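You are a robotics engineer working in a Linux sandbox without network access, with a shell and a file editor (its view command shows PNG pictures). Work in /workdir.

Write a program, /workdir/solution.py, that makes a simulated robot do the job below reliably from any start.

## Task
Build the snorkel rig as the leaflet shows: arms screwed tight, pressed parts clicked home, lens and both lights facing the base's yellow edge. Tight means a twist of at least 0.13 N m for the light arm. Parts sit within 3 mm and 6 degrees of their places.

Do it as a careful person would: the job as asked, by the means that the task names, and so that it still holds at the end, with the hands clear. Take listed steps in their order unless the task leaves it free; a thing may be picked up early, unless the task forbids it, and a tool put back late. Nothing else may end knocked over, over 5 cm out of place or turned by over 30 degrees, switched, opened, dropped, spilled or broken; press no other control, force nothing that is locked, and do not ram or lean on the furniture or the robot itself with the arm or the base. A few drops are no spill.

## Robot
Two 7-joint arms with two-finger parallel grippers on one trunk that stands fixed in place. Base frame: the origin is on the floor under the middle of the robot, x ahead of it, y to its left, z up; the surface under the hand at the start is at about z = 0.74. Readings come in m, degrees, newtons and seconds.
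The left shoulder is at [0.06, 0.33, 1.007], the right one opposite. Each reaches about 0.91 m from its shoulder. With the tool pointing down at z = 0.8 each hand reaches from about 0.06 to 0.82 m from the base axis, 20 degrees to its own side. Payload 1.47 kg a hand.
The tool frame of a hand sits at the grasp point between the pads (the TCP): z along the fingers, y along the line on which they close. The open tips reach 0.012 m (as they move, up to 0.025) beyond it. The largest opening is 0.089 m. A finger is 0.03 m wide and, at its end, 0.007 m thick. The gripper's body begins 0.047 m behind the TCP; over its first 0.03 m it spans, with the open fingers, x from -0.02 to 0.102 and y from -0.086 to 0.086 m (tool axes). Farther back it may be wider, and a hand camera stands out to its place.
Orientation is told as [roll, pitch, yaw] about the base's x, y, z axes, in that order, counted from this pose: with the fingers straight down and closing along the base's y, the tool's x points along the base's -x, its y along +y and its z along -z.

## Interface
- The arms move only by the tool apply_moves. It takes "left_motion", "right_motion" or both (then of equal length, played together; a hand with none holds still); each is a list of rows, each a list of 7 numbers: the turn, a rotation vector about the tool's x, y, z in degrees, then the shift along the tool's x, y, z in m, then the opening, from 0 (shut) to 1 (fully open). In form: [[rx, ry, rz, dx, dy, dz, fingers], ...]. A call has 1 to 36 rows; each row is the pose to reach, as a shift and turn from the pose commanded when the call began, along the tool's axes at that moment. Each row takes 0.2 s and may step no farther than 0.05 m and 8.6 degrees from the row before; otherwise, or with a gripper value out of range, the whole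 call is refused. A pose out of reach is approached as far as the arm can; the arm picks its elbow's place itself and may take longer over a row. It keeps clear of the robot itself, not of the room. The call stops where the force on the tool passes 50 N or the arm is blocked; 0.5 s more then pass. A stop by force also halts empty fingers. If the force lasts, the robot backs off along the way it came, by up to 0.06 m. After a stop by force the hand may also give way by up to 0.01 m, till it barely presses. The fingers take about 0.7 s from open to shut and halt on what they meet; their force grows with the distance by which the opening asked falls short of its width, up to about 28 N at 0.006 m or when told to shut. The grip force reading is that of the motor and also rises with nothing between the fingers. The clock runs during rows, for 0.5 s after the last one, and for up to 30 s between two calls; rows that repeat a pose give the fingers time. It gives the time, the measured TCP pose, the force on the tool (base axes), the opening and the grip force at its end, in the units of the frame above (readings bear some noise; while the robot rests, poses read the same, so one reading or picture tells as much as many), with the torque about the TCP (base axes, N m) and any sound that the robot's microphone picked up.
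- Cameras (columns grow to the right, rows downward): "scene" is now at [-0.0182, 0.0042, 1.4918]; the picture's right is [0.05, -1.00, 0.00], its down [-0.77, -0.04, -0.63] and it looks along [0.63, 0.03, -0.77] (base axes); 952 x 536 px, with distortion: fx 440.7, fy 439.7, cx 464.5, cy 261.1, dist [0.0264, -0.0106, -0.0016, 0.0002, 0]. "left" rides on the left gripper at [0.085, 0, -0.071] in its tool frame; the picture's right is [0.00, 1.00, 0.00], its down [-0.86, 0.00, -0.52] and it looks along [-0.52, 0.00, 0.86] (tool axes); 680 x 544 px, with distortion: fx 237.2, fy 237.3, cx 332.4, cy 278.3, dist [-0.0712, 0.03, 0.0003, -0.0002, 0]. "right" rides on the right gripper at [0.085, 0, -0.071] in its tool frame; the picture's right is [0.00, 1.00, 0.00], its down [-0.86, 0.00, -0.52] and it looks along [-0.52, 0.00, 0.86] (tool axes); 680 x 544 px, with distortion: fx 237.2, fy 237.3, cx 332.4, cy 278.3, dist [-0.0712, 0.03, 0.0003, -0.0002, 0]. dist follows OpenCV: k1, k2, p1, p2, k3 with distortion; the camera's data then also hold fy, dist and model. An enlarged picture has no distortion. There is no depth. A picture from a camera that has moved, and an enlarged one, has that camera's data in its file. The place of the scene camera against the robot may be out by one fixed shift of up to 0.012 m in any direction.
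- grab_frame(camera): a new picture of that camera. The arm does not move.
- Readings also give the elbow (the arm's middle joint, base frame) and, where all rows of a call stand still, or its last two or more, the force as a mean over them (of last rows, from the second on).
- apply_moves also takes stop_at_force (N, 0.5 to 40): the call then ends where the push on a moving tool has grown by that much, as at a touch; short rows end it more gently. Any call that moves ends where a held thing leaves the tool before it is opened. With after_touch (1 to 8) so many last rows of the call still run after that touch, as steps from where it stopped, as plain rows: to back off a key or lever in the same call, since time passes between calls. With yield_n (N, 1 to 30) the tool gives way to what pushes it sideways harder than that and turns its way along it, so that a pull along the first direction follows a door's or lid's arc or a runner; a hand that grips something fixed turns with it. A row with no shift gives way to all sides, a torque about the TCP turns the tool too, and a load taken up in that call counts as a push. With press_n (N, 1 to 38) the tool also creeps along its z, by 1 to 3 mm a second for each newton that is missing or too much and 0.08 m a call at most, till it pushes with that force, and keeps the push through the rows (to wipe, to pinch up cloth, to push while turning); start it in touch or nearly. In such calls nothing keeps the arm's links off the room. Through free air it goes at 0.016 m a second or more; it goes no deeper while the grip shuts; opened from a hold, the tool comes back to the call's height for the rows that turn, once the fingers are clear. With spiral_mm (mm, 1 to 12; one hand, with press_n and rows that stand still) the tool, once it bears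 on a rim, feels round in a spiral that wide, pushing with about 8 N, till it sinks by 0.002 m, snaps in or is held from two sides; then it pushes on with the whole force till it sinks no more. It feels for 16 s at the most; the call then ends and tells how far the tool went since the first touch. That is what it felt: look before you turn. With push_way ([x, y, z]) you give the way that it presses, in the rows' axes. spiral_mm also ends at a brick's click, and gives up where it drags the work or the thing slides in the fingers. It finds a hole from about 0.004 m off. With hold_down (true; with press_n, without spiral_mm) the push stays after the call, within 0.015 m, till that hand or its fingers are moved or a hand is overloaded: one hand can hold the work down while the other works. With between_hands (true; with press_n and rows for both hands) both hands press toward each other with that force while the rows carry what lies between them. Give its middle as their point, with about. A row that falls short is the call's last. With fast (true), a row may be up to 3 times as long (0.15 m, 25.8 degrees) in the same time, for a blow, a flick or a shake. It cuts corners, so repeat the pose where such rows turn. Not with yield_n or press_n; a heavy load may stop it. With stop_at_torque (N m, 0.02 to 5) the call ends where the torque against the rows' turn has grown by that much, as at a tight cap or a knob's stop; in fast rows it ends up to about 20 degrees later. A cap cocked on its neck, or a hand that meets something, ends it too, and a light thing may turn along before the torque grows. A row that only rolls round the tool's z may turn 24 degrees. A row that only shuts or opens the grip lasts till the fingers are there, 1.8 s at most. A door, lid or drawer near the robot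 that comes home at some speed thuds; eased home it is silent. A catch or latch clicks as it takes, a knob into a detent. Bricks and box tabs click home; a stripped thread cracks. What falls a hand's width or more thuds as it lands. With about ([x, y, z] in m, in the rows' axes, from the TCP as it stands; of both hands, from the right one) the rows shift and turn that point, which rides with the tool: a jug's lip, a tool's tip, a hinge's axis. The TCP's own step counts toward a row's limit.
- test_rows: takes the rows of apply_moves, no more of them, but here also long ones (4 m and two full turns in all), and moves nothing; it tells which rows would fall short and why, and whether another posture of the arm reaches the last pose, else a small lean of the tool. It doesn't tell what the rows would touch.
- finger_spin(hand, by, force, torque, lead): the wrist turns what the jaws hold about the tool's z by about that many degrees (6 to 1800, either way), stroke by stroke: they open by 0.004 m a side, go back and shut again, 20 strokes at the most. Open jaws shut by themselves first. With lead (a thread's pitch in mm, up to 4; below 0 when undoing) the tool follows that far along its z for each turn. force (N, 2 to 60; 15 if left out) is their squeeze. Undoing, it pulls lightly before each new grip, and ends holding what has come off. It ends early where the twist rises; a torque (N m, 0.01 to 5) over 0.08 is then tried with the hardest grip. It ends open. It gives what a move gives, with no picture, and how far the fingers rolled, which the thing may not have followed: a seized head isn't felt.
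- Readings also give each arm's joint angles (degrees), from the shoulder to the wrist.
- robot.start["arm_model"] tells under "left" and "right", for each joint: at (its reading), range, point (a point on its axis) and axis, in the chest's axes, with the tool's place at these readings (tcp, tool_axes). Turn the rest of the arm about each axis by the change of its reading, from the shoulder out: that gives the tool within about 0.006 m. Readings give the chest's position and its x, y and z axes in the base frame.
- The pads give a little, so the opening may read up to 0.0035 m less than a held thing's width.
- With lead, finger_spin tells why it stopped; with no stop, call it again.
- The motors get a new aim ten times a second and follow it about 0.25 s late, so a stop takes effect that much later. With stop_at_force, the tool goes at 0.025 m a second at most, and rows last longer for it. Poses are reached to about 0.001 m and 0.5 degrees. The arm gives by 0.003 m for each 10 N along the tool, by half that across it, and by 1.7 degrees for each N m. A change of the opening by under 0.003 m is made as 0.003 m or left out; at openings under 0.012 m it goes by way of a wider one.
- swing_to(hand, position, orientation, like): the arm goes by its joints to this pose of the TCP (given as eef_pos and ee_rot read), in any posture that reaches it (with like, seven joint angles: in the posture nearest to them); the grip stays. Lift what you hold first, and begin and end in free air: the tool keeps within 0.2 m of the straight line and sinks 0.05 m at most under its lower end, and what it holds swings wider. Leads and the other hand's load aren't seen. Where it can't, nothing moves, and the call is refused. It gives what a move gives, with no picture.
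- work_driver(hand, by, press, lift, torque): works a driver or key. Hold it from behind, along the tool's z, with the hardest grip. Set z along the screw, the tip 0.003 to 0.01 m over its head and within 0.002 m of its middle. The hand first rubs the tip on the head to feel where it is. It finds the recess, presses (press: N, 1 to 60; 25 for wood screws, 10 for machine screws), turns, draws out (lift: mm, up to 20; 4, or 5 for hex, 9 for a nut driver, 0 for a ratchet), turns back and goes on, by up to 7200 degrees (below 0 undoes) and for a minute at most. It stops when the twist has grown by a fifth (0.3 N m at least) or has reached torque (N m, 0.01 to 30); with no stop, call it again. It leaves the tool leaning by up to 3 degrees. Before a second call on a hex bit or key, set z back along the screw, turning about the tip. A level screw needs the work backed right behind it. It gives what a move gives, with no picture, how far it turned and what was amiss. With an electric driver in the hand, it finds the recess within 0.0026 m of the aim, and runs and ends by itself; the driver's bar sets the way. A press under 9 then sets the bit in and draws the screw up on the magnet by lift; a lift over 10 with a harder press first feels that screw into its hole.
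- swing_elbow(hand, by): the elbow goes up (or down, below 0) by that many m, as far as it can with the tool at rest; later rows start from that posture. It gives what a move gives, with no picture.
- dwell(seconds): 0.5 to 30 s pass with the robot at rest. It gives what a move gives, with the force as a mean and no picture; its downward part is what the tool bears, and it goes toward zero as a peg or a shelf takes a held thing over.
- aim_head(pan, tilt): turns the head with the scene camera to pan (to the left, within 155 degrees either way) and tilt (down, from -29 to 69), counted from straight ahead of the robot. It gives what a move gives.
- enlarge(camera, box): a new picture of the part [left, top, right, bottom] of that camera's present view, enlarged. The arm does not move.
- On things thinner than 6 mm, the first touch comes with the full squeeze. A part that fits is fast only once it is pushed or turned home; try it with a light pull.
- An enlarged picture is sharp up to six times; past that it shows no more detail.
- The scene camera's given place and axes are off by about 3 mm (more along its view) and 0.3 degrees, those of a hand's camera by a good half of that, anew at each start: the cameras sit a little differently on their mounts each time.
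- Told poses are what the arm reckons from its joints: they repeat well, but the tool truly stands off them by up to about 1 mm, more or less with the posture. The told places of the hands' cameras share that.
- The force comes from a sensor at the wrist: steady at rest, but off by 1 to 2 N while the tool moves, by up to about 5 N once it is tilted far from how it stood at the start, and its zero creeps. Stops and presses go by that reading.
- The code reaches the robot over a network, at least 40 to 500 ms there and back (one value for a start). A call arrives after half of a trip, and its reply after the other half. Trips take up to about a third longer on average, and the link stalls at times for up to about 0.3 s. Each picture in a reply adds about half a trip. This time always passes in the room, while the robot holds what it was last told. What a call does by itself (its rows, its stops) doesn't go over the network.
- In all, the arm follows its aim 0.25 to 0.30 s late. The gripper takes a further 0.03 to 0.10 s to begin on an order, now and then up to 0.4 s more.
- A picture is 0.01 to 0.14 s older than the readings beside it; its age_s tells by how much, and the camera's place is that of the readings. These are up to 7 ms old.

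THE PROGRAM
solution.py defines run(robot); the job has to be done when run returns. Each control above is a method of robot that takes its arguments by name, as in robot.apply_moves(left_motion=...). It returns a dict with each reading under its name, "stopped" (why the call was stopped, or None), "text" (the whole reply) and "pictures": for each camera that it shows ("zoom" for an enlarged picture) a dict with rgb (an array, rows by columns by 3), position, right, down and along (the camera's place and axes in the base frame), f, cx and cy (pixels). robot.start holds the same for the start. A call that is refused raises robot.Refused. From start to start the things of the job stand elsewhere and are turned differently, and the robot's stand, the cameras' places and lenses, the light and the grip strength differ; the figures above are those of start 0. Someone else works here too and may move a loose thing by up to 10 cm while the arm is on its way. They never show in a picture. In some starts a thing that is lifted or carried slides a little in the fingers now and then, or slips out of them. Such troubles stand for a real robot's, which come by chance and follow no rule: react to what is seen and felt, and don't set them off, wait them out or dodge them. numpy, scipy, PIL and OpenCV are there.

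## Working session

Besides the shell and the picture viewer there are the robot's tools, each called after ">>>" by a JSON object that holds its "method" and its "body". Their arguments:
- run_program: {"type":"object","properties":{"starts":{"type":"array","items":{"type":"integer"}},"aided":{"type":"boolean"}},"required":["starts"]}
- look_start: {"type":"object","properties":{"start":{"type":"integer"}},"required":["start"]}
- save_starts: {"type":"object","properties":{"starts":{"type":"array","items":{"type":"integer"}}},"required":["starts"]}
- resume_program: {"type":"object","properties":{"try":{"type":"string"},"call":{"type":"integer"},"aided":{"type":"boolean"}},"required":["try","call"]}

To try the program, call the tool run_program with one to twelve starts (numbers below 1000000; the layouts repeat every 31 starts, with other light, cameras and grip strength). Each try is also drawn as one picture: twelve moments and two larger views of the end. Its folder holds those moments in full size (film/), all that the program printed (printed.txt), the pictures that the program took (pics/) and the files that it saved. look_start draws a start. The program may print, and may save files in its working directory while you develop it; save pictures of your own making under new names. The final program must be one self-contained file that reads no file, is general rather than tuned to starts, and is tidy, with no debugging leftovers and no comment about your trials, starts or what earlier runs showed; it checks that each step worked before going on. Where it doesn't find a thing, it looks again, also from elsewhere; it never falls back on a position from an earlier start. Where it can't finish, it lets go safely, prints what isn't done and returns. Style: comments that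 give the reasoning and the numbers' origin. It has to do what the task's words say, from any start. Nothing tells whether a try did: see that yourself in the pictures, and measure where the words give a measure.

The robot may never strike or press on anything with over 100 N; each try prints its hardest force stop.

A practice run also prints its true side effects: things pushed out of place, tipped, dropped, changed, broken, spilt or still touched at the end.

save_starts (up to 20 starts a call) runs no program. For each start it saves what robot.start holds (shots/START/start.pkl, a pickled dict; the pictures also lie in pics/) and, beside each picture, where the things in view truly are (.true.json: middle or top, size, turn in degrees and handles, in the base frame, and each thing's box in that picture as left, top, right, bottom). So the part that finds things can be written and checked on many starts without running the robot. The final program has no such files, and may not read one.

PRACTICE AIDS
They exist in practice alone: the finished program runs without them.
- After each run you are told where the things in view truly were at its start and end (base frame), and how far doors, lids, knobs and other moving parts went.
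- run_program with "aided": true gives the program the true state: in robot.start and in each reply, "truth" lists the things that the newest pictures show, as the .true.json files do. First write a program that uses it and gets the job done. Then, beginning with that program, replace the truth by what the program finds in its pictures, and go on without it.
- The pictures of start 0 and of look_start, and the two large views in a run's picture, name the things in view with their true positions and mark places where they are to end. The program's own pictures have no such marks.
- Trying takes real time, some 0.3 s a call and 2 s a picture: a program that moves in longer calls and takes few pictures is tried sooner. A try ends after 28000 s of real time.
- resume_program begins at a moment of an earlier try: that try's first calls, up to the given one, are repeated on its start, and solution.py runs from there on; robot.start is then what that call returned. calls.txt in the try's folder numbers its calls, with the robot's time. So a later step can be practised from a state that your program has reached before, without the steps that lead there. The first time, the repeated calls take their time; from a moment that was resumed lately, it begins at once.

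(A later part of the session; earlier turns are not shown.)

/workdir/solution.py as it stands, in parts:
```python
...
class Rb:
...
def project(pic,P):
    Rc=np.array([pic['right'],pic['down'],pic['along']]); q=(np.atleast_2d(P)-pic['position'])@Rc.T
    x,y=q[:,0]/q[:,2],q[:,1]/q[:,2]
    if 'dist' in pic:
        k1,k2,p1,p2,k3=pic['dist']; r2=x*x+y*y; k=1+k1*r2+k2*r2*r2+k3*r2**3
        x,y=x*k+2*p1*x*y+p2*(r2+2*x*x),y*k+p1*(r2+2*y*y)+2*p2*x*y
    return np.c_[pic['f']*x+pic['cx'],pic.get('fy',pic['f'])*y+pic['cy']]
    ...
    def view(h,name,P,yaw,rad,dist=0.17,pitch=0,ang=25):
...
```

View /workdir/pics/ma.png

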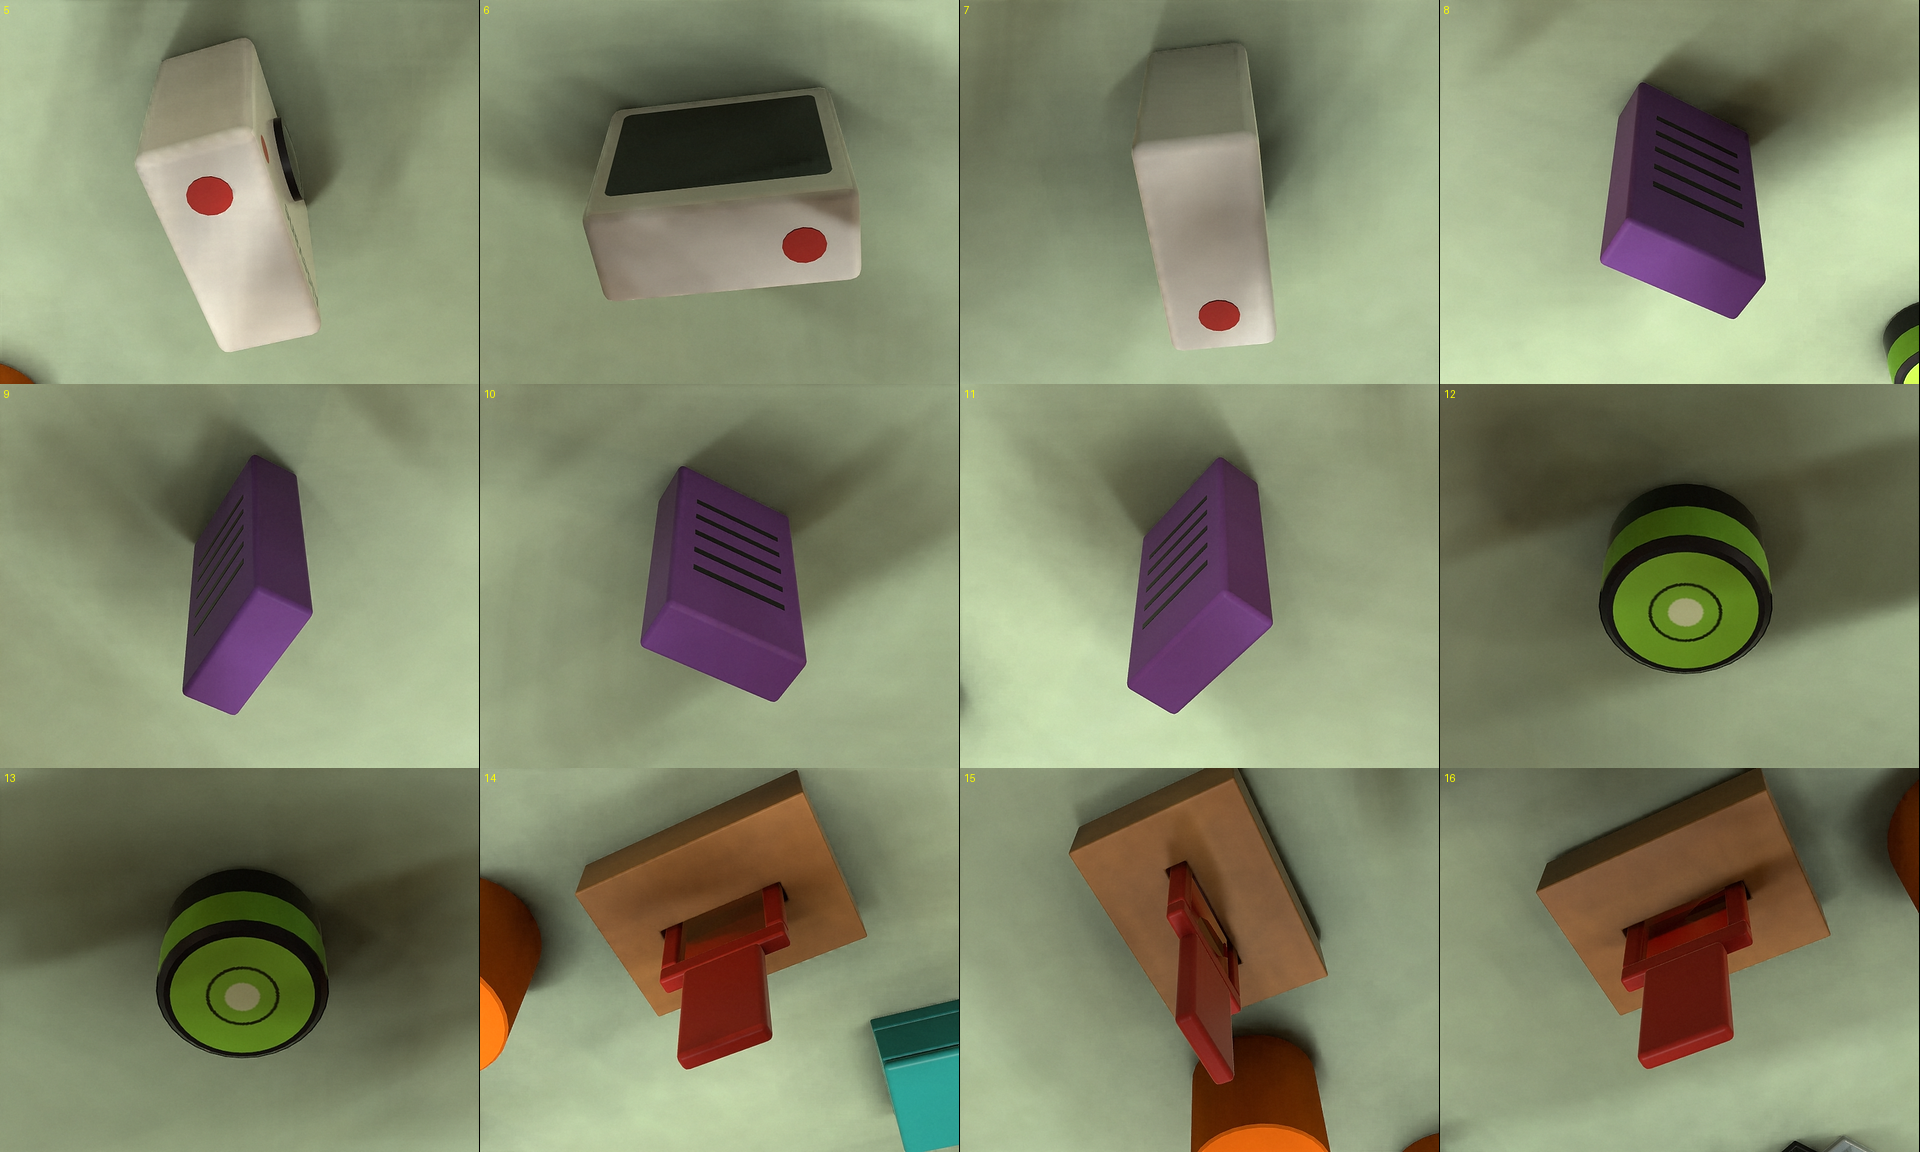

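View /workdir/pics/mb.png

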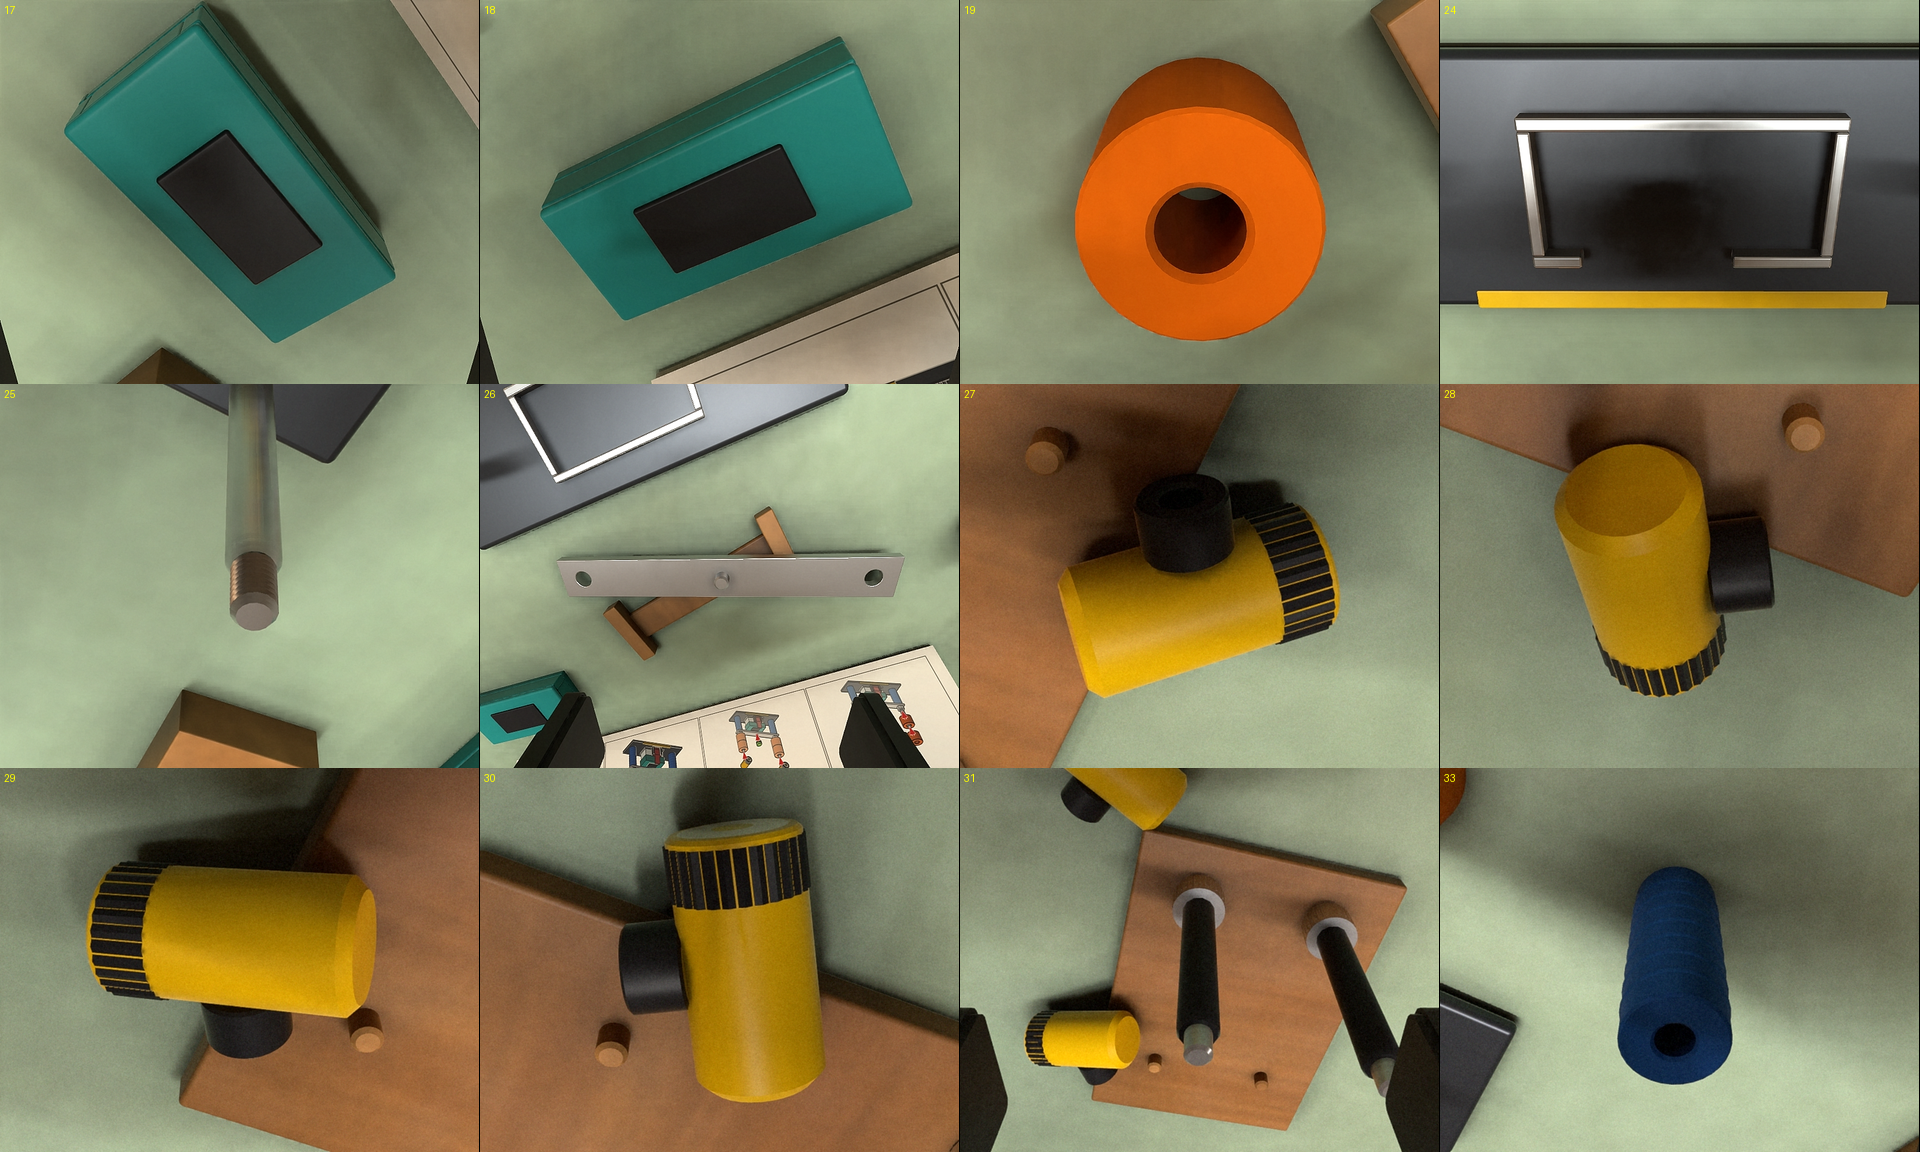

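```bash
mkdir -p /workdir/src; cd /workdir
cat > src/10_shapes.py <<'EOF'
# ----------------------------------------------------------------------------------------------
# Rigid poses and shapes
# ----------------------------------------------------------------------------------------------

MM = 1e-3
UP = np.array([0.0, 0.0, 1.0])


def unit(v):
    v = np.asarray(v, float)
    return v / np.maximum(np.linalg.norm(v, axis=-1, keepdims=True), 1e-12)


def turn(axis, degrees):
    return Rotation.from_rotvec(unit(axis) * degrees, degrees=True).as_matrix()


def pose(position=(0, 0, 0), rotation=None):
    T = np.eye(4)
    T[:3, 3] = position
    if rotation is not None:
        T[:3, :3] = rotation
    return T


def upright(x, y, z, yaw=0.0):
    return pose((x, y, z), turn(UP, yaw))


def inverse(T):
    return pose(-T[:3, :3].T @ T[:3, 3], T[:3, :3].T)


def carry(T, points):
    return np.asarray(points, float) @ T[:3, :3].T + T[:3, 3]


def shifted(T, by):
    return pose(T[:3, 3] + by, T[:3, :3])


def yaw_of(T):
    return np.degrees(np.arctan2(T[1, 0], T[0, 0]))


def lean_of(T):
    return np.degrees(np.arccos(np.clip(T[2, 2], -1, 1)))


def angle_between(A, B):
    return np.degrees(np.arccos(np.clip((np.trace(A[:3, :3].T @ B[:3, :3]) - 1) / 2, -1, 1)))


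def distance(A, B):
    return np.linalg.norm(A[:3, 3] - B[:3, 3])


def wrapped(degrees, period=360.0):
    return (degrees + period / 2) % period - period / 2


def spaced(low, high, step):
    """The middles of equal pieces of low..high that are about one step long."""
    n = max(1, int(round((high - low) / step)))
    return low + (np.arange(n) + 0.5) * (high - low) / n


class Shape:
    """A rigid thing made of boxes and turned pieces (sizes given in mm, kept in m).

    It holds what the rest needs of it: solids (what hides things and what a hand may hit), edge
    samples (to fit its pose in a picture) and coloured skin samples (to find and recognise it).
    """

    def __init__(self, step=2.0):
        self.step = step
        self.solids, self.rims, self.barrels, self.patches = [], [], [], []

    def _rim(self, points, along, side1, side2, bevel, weight):
        n = len(points)
        self.rims.append(np.c_[points, np.broadcast_to(along, (n, 3)), np.broadcast_to(side1, (n, 3)),
                               np.broadcast_to(side2, (n, 3)), np.tile([bevel, weight, len(self.solids)], (n, 1))])

    def _patch(self, points, normals, colour):
        if colour:
            n = len(points)
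            self.patches.append(np.c_[points, np.broadcast_to(normals, (n, 3)),
                                      np.tile([COLOUR_INDEX[colour], len(self.solids)], (n, 1))])

    def box(self, x, y, z, colour=None, bevel=0.0, weight=1.0):
        low, high = np.sort(np.array([x, y, z], float), axis=1).T
        middle, half, axes = (low + high) / 2, (high - low) / 2, np.eye(3)
        for i in range(3):
            j, k = (i + 1) % 3, (i + 2) % 3
            run = spaced(-half[i] + bevel, half[i] - bevel, self.step)[:, None] * axes[i]
            for sj, sk in itertools.product((-1, 1), repeat=2):
                corner = middle + sj * (half[j] - bevel) * axes[j] + sk * (half[k] - bevel) * axes[k]
                self._rim(corner + run, axes[i], sj * axes[j], sk * axes[k], bevel, weight)
            a, b = np.meshgrid(spaced(-half[j], half[j], 2 * self.step), spaced(-half[k], half[k], 2 * self.step))
            for s in (-1, 1):
                self._patch(middle + s * half[i] * axes[i] + a.reshape(-1, 1) * axes[j] + b.reshape(-1, 1) * axes[k],
                            s * axes[i], colour)
        self.solids.append([*middle, *half, -1])
        return self

    def turned(self, profile, colour=None, at=(0, 0, 0), axis=2, weight=1.0):
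        """profile: (radius, height) corners from the bottom's middle, up the outside, to the top's middle."""
        profile, at, axes = np.array(profile, float), np.array(at, float), np.eye(3)
        w, u, v = axes[axis], axes[(axis + 1) % 3], axes[(axis + 2) % 3]
        edge = np.diff(profile, axis=0)
        normal = unit(np.c_[edge[:, 1], -edge[:, 0]])

        def spokes(radius, step):
            angle = spaced(0, 2 * np.pi, min(step / max(radius, 1e-6), np.pi / 6))[:, None]
            return np.cos(angle) * u + np.sin(angle) * v

        for i in range(1, len(profile) - 1):
            out = spokes(profile[i, 0], self.step)
            self._rim(at + profile[i, 0] * out + profile[i, 1] * w, np.cross(w, out),
                      normal[i - 1, 0] * out + normal[i - 1, 1] * w, normal[i, 0] * out + normal[i, 1] * w, 0.0, weight)
        for i, (start, way) in enumerate(zip(profile, edge)):
            if normal[i, 0] > 0.999:
                run = spaced(start[1], start[1] + way[1], self.step)[:, None]
                self.barrels.append(np.c_[at + run * w, np.tile([*w, start[0], weight, len(self.solids)], (len(run), 1))])
            if normal[i, 0] > -0.5:
                for t in spaced(0, 1, 2 * self.step / np.linalg.norm(way)):
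                    radius, height = start + t * way
                    out = spokes(radius, 2 * self.step)
                    self._patch(at + radius * out + height * w, normal[i, 0] * out + normal[i, 1] * w, colour)
        low, high, radius = profile[:, 1].min(), profile[:, 1].max(), profile[:, 0].max()
        self.solids.append([*(at + w * (low + high) / 2), *(radius * (u + v) + w * (high - low) / 2), axis])
        return self

    def rod(self, radius, z, colour=None, at=(0, 0, 0), axis=2, chamfer=0.0, weight=1.0):
        top = [(radius, z[1] - chamfer), (radius - chamfer, z[1])] if chamfer else [(radius, z[1])]
        return self.turned([(0, z[0]), (radius, z[0]), *top, (0, z[1])], colour, at, axis, weight)

    def done(self):
        def stacked(rows, width, lengths):
            table = np.vstack(rows).astype(float) if rows else np.zeros((0, width))
            table[:, lengths] *= MM
            return table
        self.solids = stacked(self.solids, 7, [0, 1, 2, 3, 4, 5])
        self.rims = stacked(self.rims, 15, [0, 1, 2, 12])
        self.barrels = stacked(self.barrels, 9, [0, 1, 2, 6])
        self.patches = stacked(self.patches, 8, [0, 1, 2])
        low = (self.solids[:, :3] - self.solids[:, 3:6]).min(0)
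        high = (self.solids[:, :3] + self.solids[:, 3:6]).max(0)
        self.middle, self.radius, self.top = (low + high) / 2, np.linalg.norm(high - low) / 2, high[2]
        return self

    def hides(self, points, eye, owners=None):
        """Which of the points lie behind one of the solids (their own left out) as seen from eye."""
        ray = eye - points
        hidden = np.zeros(len(points), bool)
        ray = np.where(np.abs(ray) < 1e-9, 1e-9, ray)
        for n, solid in enumerate(self.solids):
            start, half, axis = points - solid[:3], solid[3:6] - 0.15 * MM, int(solid[6])
            a, b = (-half - start) / ray, (half - start) / ray
            enter, leave = np.minimum(a, b).max(1), np.maximum(a, b).min(1)
            if axis >= 0:
                flat = [i for i in range(3) if i != axis]
                s, r = start[:, flat], ray[:, flat]
                rr, sr = (r * r).sum(1), (s * r).sum(1)
                square = sr * sr - rr * ((s * s).sum(1) - half[flat[0]] ** 2)
                root = np.sqrt(np.maximum(square, 0))
                enter, leave = np.maximum(enter, (-sr - root) / rr), np.minimum(leave, (-sr + root) / rr)
            hit = (leave > np.maximum(enter, 0)) & (enter < 1)
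            hidden |= hit if owners is None else hit & (owners != n)
        return hidden

    def gap(self, points):
        """Distance from each point to the nearest solid; below 0 inside."""
        best = np.full(len(points), np.inf)
        for solid in self.solids:
            d, axis = np.abs(points - solid[:3]), int(solid[6])
            if axis >= 0:
                i, j = (axis + 1) % 3, (axis + 2) % 3
                d = np.c_[np.hypot(d[:, i], d[:, j]) - solid[3 + i], d[:, axis] - solid[3 + axis]]
            else:
                d = d - solid[3:6]
            best = np.minimum(best, np.linalg.norm(np.maximum(d, 0), axis=1) + np.minimum(d.max(1), 0))
        return best

    def edges(self, eye):
        """Edge samples that face the eye: points, tangents, weights, outward ways (0 at creases), owners."""
        core, along, side1, side2 = (self.rims[:, i:i + 3] for i in (0, 3, 6, 9))
        bevel, weight, owner = self.rims[:, 12:].T
        sight = unit(eye - core)
        front1, front2 = (side1 * sight).sum(1) > 0.03, (side2 * sight).sum(1) > 0.03
        between = unit(side1 + side2)
        across = unit(np.cross(along, sight))
        across *= np.sign((across * between).sum(1))[:, None]
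        crease = front1 & front2
        points = core + bevel[:, None] * np.where(crease[:, None], between, across)
        # A crease is only a change of shade spread over the bevel, so it counts less than an outline.
        parts = [(points, along, weight * np.where(crease, 0.35, 1.0), across * ~crease[:, None], owner)]
        parts[0] = tuple(a[(front1 | front2) & (weight > 0)] for a in parts[0])
        barrels = self.barrels[self.barrels[:, 7] > 0]
        core, along, radius = barrels[:, :3], barrels[:, 3:6], barrels[:, 6:7]
        sight = eye - core
        sight -= along * (sight * along).sum(1, keepdims=True)
        sine = np.minimum(radius / np.maximum(np.linalg.norm(sight, axis=1, keepdims=True), 1e-9), 1)
        for s in (-1, 1):
            out = unit(sight) * sine + s * np.cross(along, unit(sight)) * np.sqrt(1 - sine ** 2)
            parts.append(tuple(a[sine[:, 0] < 0.9] for a in (core + radius * out, along, barrels[:, 7], out, barrels[:, 8])))
        return [np.concatenate(column) for column in zip(*parts)]

    def seen_edges(self, eye):
        *columns, owner = self.edges(eye)
        free = ~self.hides(columns[0], eye, owner)
        return [column[free] for column in columns]

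    def seen_skin(self, eye):
        """Skin samples in sight: points, colour numbers and how squarely each faces the eye."""
        facing = (self.patches[:, 3:6] * unit(eye - self.patches[:, :3])).sum(1)
        skin, facing = self.patches[facing > 0.15], facing[facing > 0.15]
        free = ~self.hides(skin[:, :3], eye, skin[:, 7])
        return skin[free, :3], skin[free, 6].astype(int), facing[free]


def hidden_by(things, points, eye):
    """Which points (base frame) lie behind any of these (shape, pose) pairs."""
    hidden = np.zeros(len(points), bool)
    ray = eye - points
    for shape, T in things:
        offset = carry(T, shape.middle) - points
        t = np.clip((offset * ray).sum(1) / (ray * ray).sum(1), 0, 1)
        near = (np.linalg.norm(offset - t[:, None] * ray, axis=1) < shape.radius) & ~hidden
        if near.any():
            back = inverse(T)
            hidden[near] = shape.hides(carry(back, points[near]), carry(back, eye))
    return hidden
EOF
cat > dev/ortho.py <<'EOF'
import numpy as np, cv2
from PIL import Image, ImageDraw
def proj(pic,P,delta=None):
    Rc=np.array([pic['right'],pic['down'],pic['along']]); q=(P-pic['position'])@Rc.T
    if delta is not None:
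        q=(q-delta[:3,3])@delta[:3,:3]
    return np.stack([pic['f']*q[...,0]/q[...,2]+pic['cx'],pic['f']*q[...,1]/q[...,2]+pic['cy']],-1)
def ortho(pic,T,plane,level,ra,rb,delta=None,s=8,gain=1.6,grid=5,gamma=1.0):
    """plane: 'z','y','x'; ra, rb ranges in mm"""
    a,b=np.meshgrid(np.arange(ra[0],ra[1],1/s),np.arange(rb[1],rb[0],-1/s))
    l=np.full_like(a,level)
    P={'z':np.stack([a,b,l],-1),'y':np.stack([a,l,b],-1),'x':np.stack([l,a,b],-1)}[plane]*1e-3
    uv=proj(pic,P@T[:3,:3].T+T[:3,3],delta).astype('float32')
    im=cv2.remap(pic['rgb'],uv[...,0],uv[...,1],cv2.INTER_CUBIC)
    im=Image.fromarray((255*((im.astype(float)*gain/255).clip(0,1))**gamma).astype('uint8')); d=ImageDraw.Draw(im)
    for x in range(int(np.ceil(ra[0]/grid))*grid,int(ra[1])+1,grid):
        for y in range(int(np.ceil(rb[0]/grid))*grid,int(rb[1])+1,grid):
            u,v=(x-ra[0])*s,(rb[1]-y)*s; d.line([u-2,v,u+2,v],fill=(255,0,255)); d.line([u,v-2,u,v+2],fill=(255,0,255))
        if x%(2*grid)==0: d.text(((x-ra[0])*s-6,0),str(x),fill=(255,255,0))
    for y in range(int(np.ceil(rb[0]/grid))*grid,int(rb[1])+1,grid):
        if y%(2*grid)==0: d.text((0,(rb[1]-y)*s-5),str(y),fill=(255,255,0))
    return im
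def sheet(ims,out,maxw=1900):
    x=y=h=0; pos=[]
    for im in ims:
        if x+im.width>maxw: x=0; y+=h+4; h=0
        pos.append((x,y)); x+=im.width+4; h=max(h,im.height)
    W=Image.new('RGB',(max(p[0]+i.width for p,i in zip(pos,ims)),y+h))
    for p,im in zip(pos,ims): W.paste(im,p)
    W.save(out)
EOF
cat > src/00_head.py <<'EOF'
import itertools

import cv2
import numpy as np
from scipy.spatial.transform import Rotation

EOF
cat > src/20_fit.py <<'EOF'
# ----------------------------------------------------------------------------------------------
# Pictures, and fitting a shape's edges to them
# ----------------------------------------------------------------------------------------------

def sample(image, uv):
    """Bilinear values of an image at an (..., 2) array of pixel places."""
    flat = np.asarray(uv, np.float32).reshape(-1, 2)
    n = len(flat)
    padded = np.zeros((max(1, -(-n // 1024)) * 1024, 2), np.float32)
    padded[:n] = flat
    values = cv2.remap(image, padded.reshape(-1, 1024, 2), None, cv2.INTER_LINEAR, borderMode=cv2.BORDER_REPLICATE)
    return values.reshape(len(padded), *image.shape[2:])[:n].reshape(*np.shape(uv)[:-1], *image.shape[2:])


class View:
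    """One picture with its camera. mount is the camera's true pose in its told one."""

    def __init__(self, picture, mount=None, blockers=()):
        self.rgb = np.ascontiguousarray(picture["rgb"])
        self.size = np.array(self.rgb.shape[1::-1])
        axes = np.array([picture["right"], picture["down"], picture["along"]], float).T
        self.told = pose(picture["position"], Rotation.from_matrix(axes).as_matrix())
        self.focal = np.array([picture["f"], picture.get("fy", picture["f"])], float)
        self.centre = np.array([picture["cx"], picture["cy"]], float)
        self.dist = np.array(picture["dist"], float) if picture.get("dist") is not None else None
        self.blockers = list(blockers)
        self.remount(np.eye(4) if mount is None else mount)
        # Edges are measured as ratios of brightness, so that they count alike in light and shade;
        # the offset keeps the grain in black places from passing for edges.
        self.log = cv2.GaussianBlur(np.log(self.rgb.astype(np.float32) + 20), (0, 0), 0.8)

    def remount(self, mount):
        self.pose = self.told @ mount
        self.eye = self.pose[:3, 3]

    def depth(self, points):
        return (points - self.eye) @ self.pose[:3, 2]

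    def project(self, points):
        local = (points - self.eye) @ self.pose[:3, :3]
        xy = local[..., :2] / np.maximum(local[..., 2:], 1e-3)
        if self.dist is not None:
            k1, k2, p1, p2, k3 = self.dist
            x, y = xy[..., 0], xy[..., 1]
            r2 = x * x + y * y
            k = 1 + r2 * (k1 + np.minimum(r2, 4) * (k2 + r2 * k3))
            xy = np.stack([x * k + 2 * p1 * x * y + p2 * (r2 + 2 * x * x),
                           y * k + p1 * (r2 + 2 * y * y) + 2 * p2 * x * y], -1)
        return xy * self.focal + self.centre

    def on_level(self, uv, z):
        """Where the rays through these pixels meet the level plane at height z."""
        xy = (np.asarray(uv, float).reshape(-1, 2) - self.centre) / self.focal
        if self.dist is not None:
            xy = cv2.undistortPoints(xy[:, None], np.eye(3), self.dist)[:, 0]
        ray = np.c_[xy, np.ones(len(xy))] @ self.pose[:3, :3].T
        return self.eye + ray * ((z - self.eye[2]) / np.minimum(ray[:, 2:], -1e-3))

    def inside(self, uv, margin=2):
        return ((uv > margin) & (uv < self.size - 1 - margin)).all(-1)

    def shows(self, points, others=()):
        """Which points are in the frame and behind neither the hand nor the other things."""
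        shown = self.inside(self.project(points)) & (self.depth(points) > 0.02)
        shown[shown] = ~hidden_by([*self.blockers, *others], points[shown], self.eye)
        return shown

    def metres_per_pixel(self, point):
        return np.linalg.norm(point - self.eye) / self.focal[0] * (self.depth(point) / np.linalg.norm(point - self.eye))

    def edges_of(self, shape, T, others=()):
        """The shape's edge samples in sight: points, tangents, weights and outward ways (base frame)."""
        points, along, weight, out = shape.seen_edges(carry(inverse(T), self.eye))
        points, along, out = carry(T, points), along @ T[:3, :3].T, out @ T[:3, :3].T
        # An edge seen end-on is too short in the picture to be measured.
        weight = weight * (1 - (along * unit(self.eye - points)).sum(1) ** 2)
        keep = self.shows(points, others) & (weight > 0.03)
        return points[keep], along[keep], weight[keep], out[keep]

    def measure(self, points, along, reach):
        """Looks across each edge sample, reach metres to either side, for the edge in the picture.

        Gives the way across (base frame), how far along it the edge lies, and how clear it is (0..1).
        """
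        across = unit(np.cross(along, points - self.eye))
        uv = self.project(points)
        tangent = unit(self.project(points + along * 1e-4) - uv)
        normal = np.c_[-tangent[:, 1], tangent[:, 0]]
        gain = ((self.project(points + across * 1e-4) - uv) * normal).sum(1) / 1e-4
        across, gain = across * np.sign(gain)[:, None], np.abs(gain)
        span = max(reach * np.median(gain), 2.0)
        stride = max(1.0, span / 14)
        steps = np.arange(-int(span / stride) - 2, int(span / stride) + 3) * stride
        line = uv[:, None] + steps[None, :, None] * normal[:, None]
        profile = sum(sample(self.log, line + k * tangent[:, None]) for k in (-3, -1.5, 0, 1.5, 3)) / 5
        slope = np.linalg.norm(profile[:, 2:] - profile[:, :-2], axis=2) * self.inside(line[:, 1:-1], 1)
        left, mid, right = slope[:, :-2], slope[:, 1:-1], slope[:, 2:]
        # 0.05 is above the grain and the soft rim of a shadow; past about 0.3 an edge is as sure as can be.
        clear = np.where((mid >= left) & (mid > right) & (mid > 0.05), mid / (mid + 0.15), 0)
        best = (clear * np.exp(-(steps[2:-2] / span) ** 2)).argmax(1)
        left, mid, right, clear = (a[np.arange(len(best)), best] for a in (left, mid, right, clear))
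        offset = steps[2:-2][best] + stride * 0.5 * (left - right) / np.minimum(left - 2 * mid + right, -1e-6)
        return across, np.where(clear > 0, offset / gain, 0), clear


def nudged(T, delta, about):
    """T turned by delta[:3] (a rotation vector) about a point and shifted by delta[3:]."""
    R = Rotation.from_rotvec(delta[:3]).as_matrix()
    return pose(about + R @ (T[:3, 3] - about) + delta[3:], R @ T[:3, :3])


def offset_from(T, prior, about):
    """The delta with which nudged takes prior to T."""
    step = T @ inverse(prior)
    return np.r_[Rotation.from_matrix(step[:3, :3]).as_rotvec(), carry(step, about) - about]


def stiffness(degrees, millimetres, axes=np.eye(3)):
    """What is known beforehand about a pose: its spreads about and along three axes, as a weight matrix."""
    spread = np.r_[np.radians(np.broadcast_to(degrees, 3)), np.broadcast_to(millimetres, 3) * MM]
    frame = np.kron(np.eye(2), axes)
    return frame @ np.diag(spread ** -2.0) @ frame.T


def edge_rows(view, things, reach, about, others=()):
    """Least-squares rows for a common small move of some (shape, pose) pairs, from one view."""
    found = [view.edges_of(shape, T, [*others, *things[:i], *things[i + 1:]]) for i, (shape, T) in enumerate(things)]
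    points, along, weight, _ = (np.concatenate(column) for column in zip(*found))
    if len(points) < 6:
        return np.zeros((0, 6)), np.zeros(0), np.zeros(0), np.zeros(0)
    across, miss, clear = view.measure(points, along, reach)
    noise = max(0.1 * MM, 0.4 * view.metres_per_pixel(points.mean(0)))
    # Errors along one edge go together, so a view counts as some 40 readings however many samples it has.
    worth = weight * min(1.0, 40 / weight.sum()) / noise ** 2
    return np.c_[np.cross(points - about, across), across], miss, worth, clear


def fit(views, things, known, reach=3 * MM, others=(), prior=None):
    """Moves the (shape, pose) pairs as one body till their edges lie on those in the views.

    Gives the first one's pose and the share of the edges in sight that were met.
    """
    shape, T = things[0]
    prior = T if prior is None else prior
    riders = [(s, inverse(T) @ P) for s, P in things]
    about = carry(prior, shape.middle)
    finest = max(0.5 * MM, 1.5 * min(view.metres_per_pixel(about) for view in views))
    met = 0.0
    for reach in [*np.geomspace(max(reach, finest), finest, 5), finest]:
        rows = [edge_rows(view, [(s, T @ P) for s, P in riders], reach, about, others) for view in views]
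        J, miss, worth, clear = (np.concatenate(column) for column in zip(*rows))
        if len(miss) == 0:
            return T, 0.0
        drift, delta = offset_from(T, prior, about), np.zeros(6)
        for _ in range(4):
            w = worth * clear / (1 + ((miss - J @ delta) / (0.35 * reach)) ** 2) ** 2
            delta = np.linalg.solve(J.T @ (J * w[:, None]) + known, J.T @ (w * miss) - known @ drift)
        T = nudged(T, delta, about)
        met = np.average((clear > 0) * np.exp(-((miss - J @ delta) / (0.7 * finest)) ** 2), weights=worth)
    return T, met
EOF
cat > dev/core.py <<'EOF'
import glob,os
_root=os.path.dirname(os.path.dirname(os.path.abspath(__file__)))
def source(upto='99'):
    return '\n\n'.join(open(f).read().rstrip('\n')+'\n' for f in sorted(glob.glob(_root+'/src/*.py')) if os.path.basename(f)[:2]<=upto)
EOF
python3 - <<'EOF'
import sys; sys.path.insert(0,'/workdir/dev')
import core,pickle
exec(core.source())
from ortho import *
log=pickle.load(open('runs/006_start1/log.pkl','rb'))
B=upright(0.547,-0.07,0.74,-90)
ims=[ortho(log[i]['pic'],B,'z',10,(-130,130),(-48,48),s=3.6,grid=10) for i in (20,21,22,23)]
ims.append(ortho(log[24]['pic'],B,'z',16,(-65,65),(-45,45),s=7))
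ims.append(ortho(log[26]['pic'],upright(0.66,-0.045,0.74,-108),'z',18,(-125,125),(-60,60),s=3.8,grid=10))
sheet(ims,'pics/m.png')
EOF
```

```text
(no output)
```

View /workdir/pics/m.png

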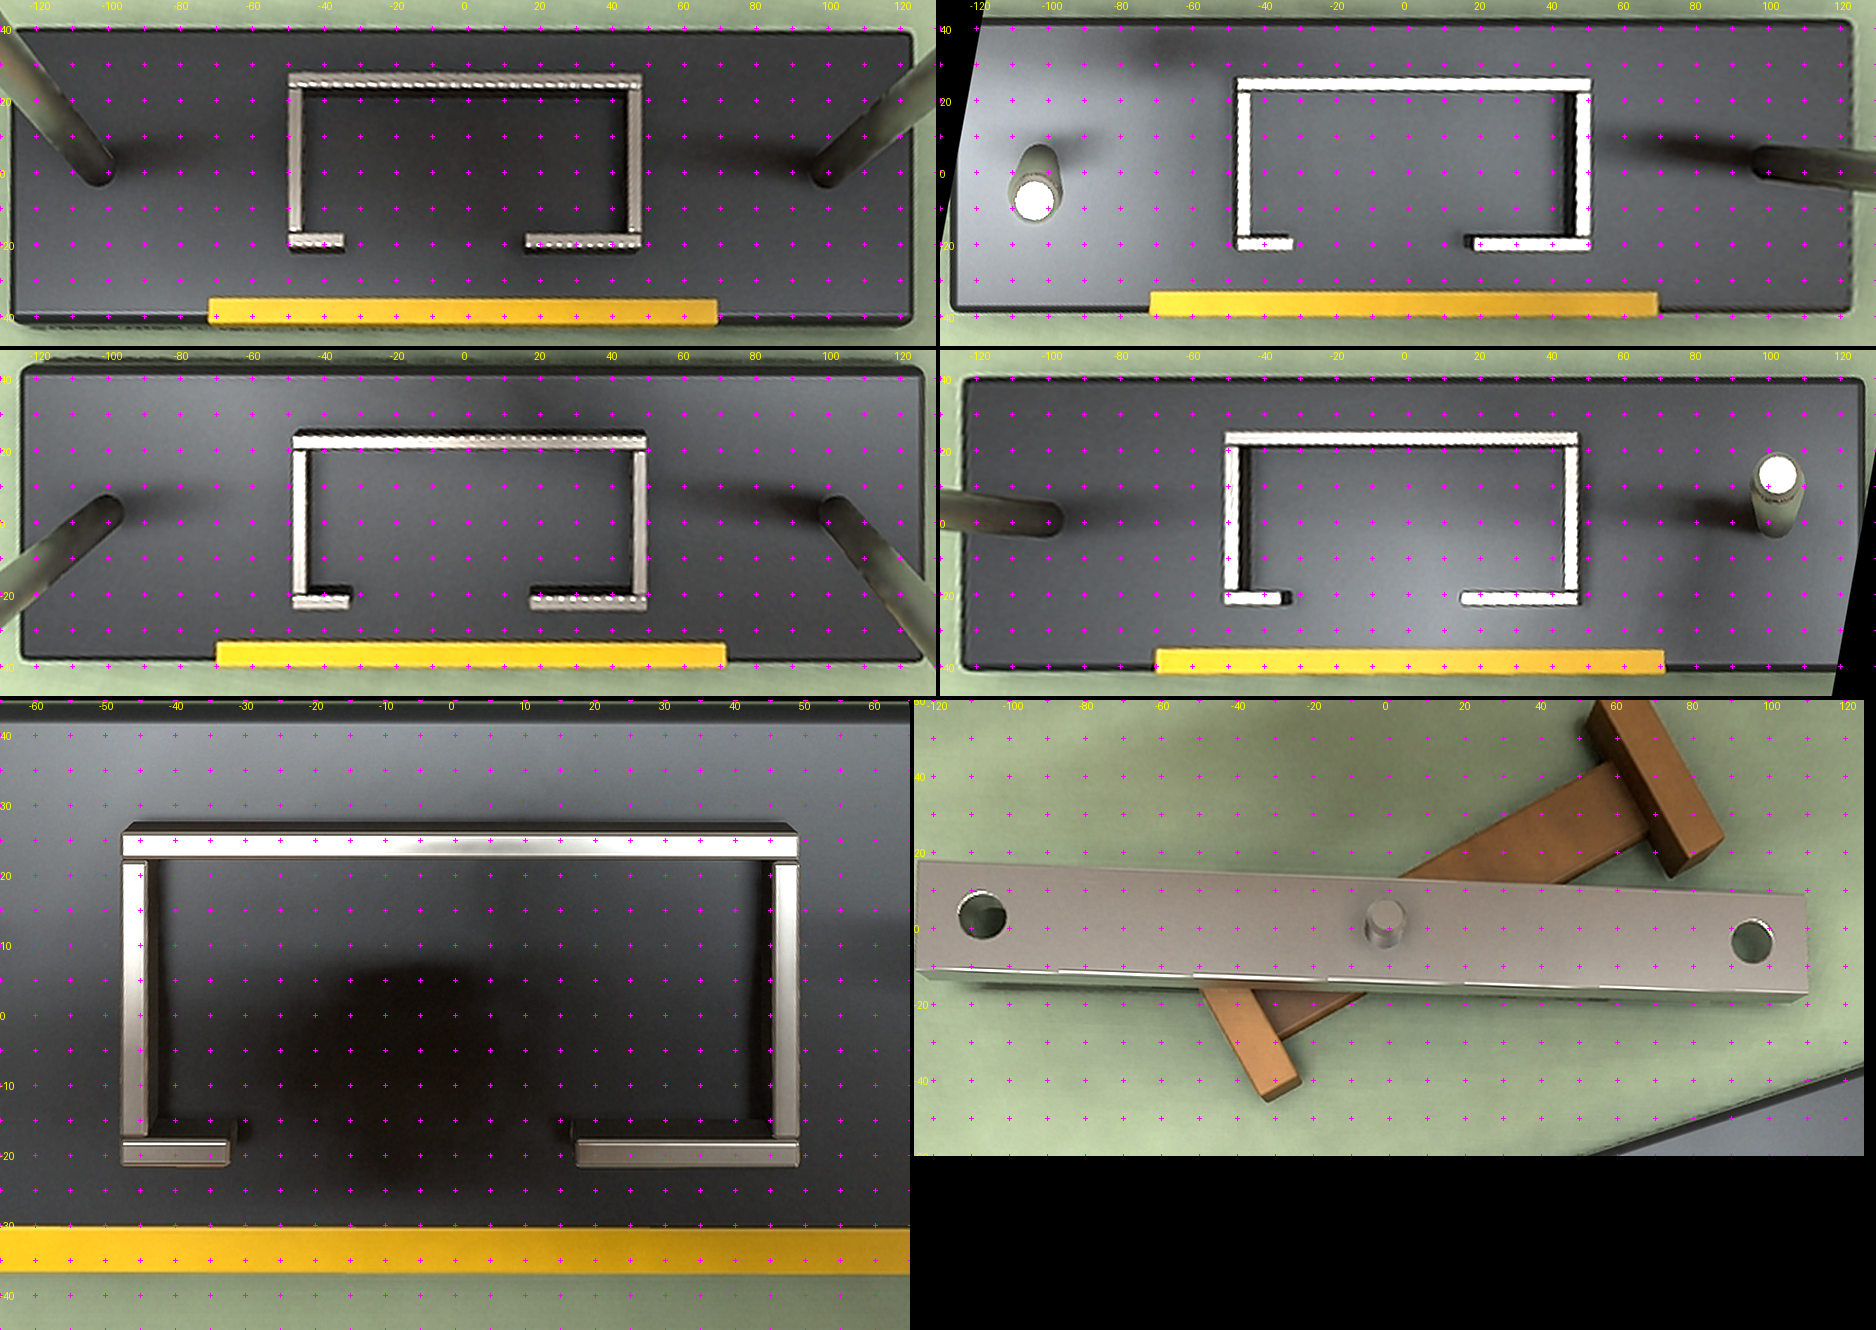

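```bash
cd /workdir; python3 - <<'EOF'
import sys; sys.path.insert(0,'/workdir/dev')
import core,pickle
exec(core.source())
from ortho import *
log=pickle.load(open('runs/006_start1/log.pkl','rb'))
H=upright(0.465,-0.323,0.74,125)
ims=[ortho(log[i]['pic'],H,'z',42,(-50,50),(-32,32),s=9) for i in (2,4)]
ims+=[ortho(log[i]['pic'],H,'z',34,(-40,25),(-32,-5),s=14,gain=2.2,gamma=0.6) for i in (2,3)]
ims+=[ortho(log[3]['pic'],H,'y',-25.5,(-40,25),(-4,46),s=9,gain=2.2,gamma=0.6)]
F=upright(0.626,-0.331,0.746,-84)
ims+=[ortho(log[14]['pic'],F,'y',-2.5,(-25,25),(0,74),s=7,gain=2.2,gamma=0.8)]
ims+=[ortho(log[15]['pic'],F,'z',16,(-42,42),(-28,28),s=7,gain=1.6)]
sheet(ims,'pics/m.png')
EOF
```

```text
(no output)
```

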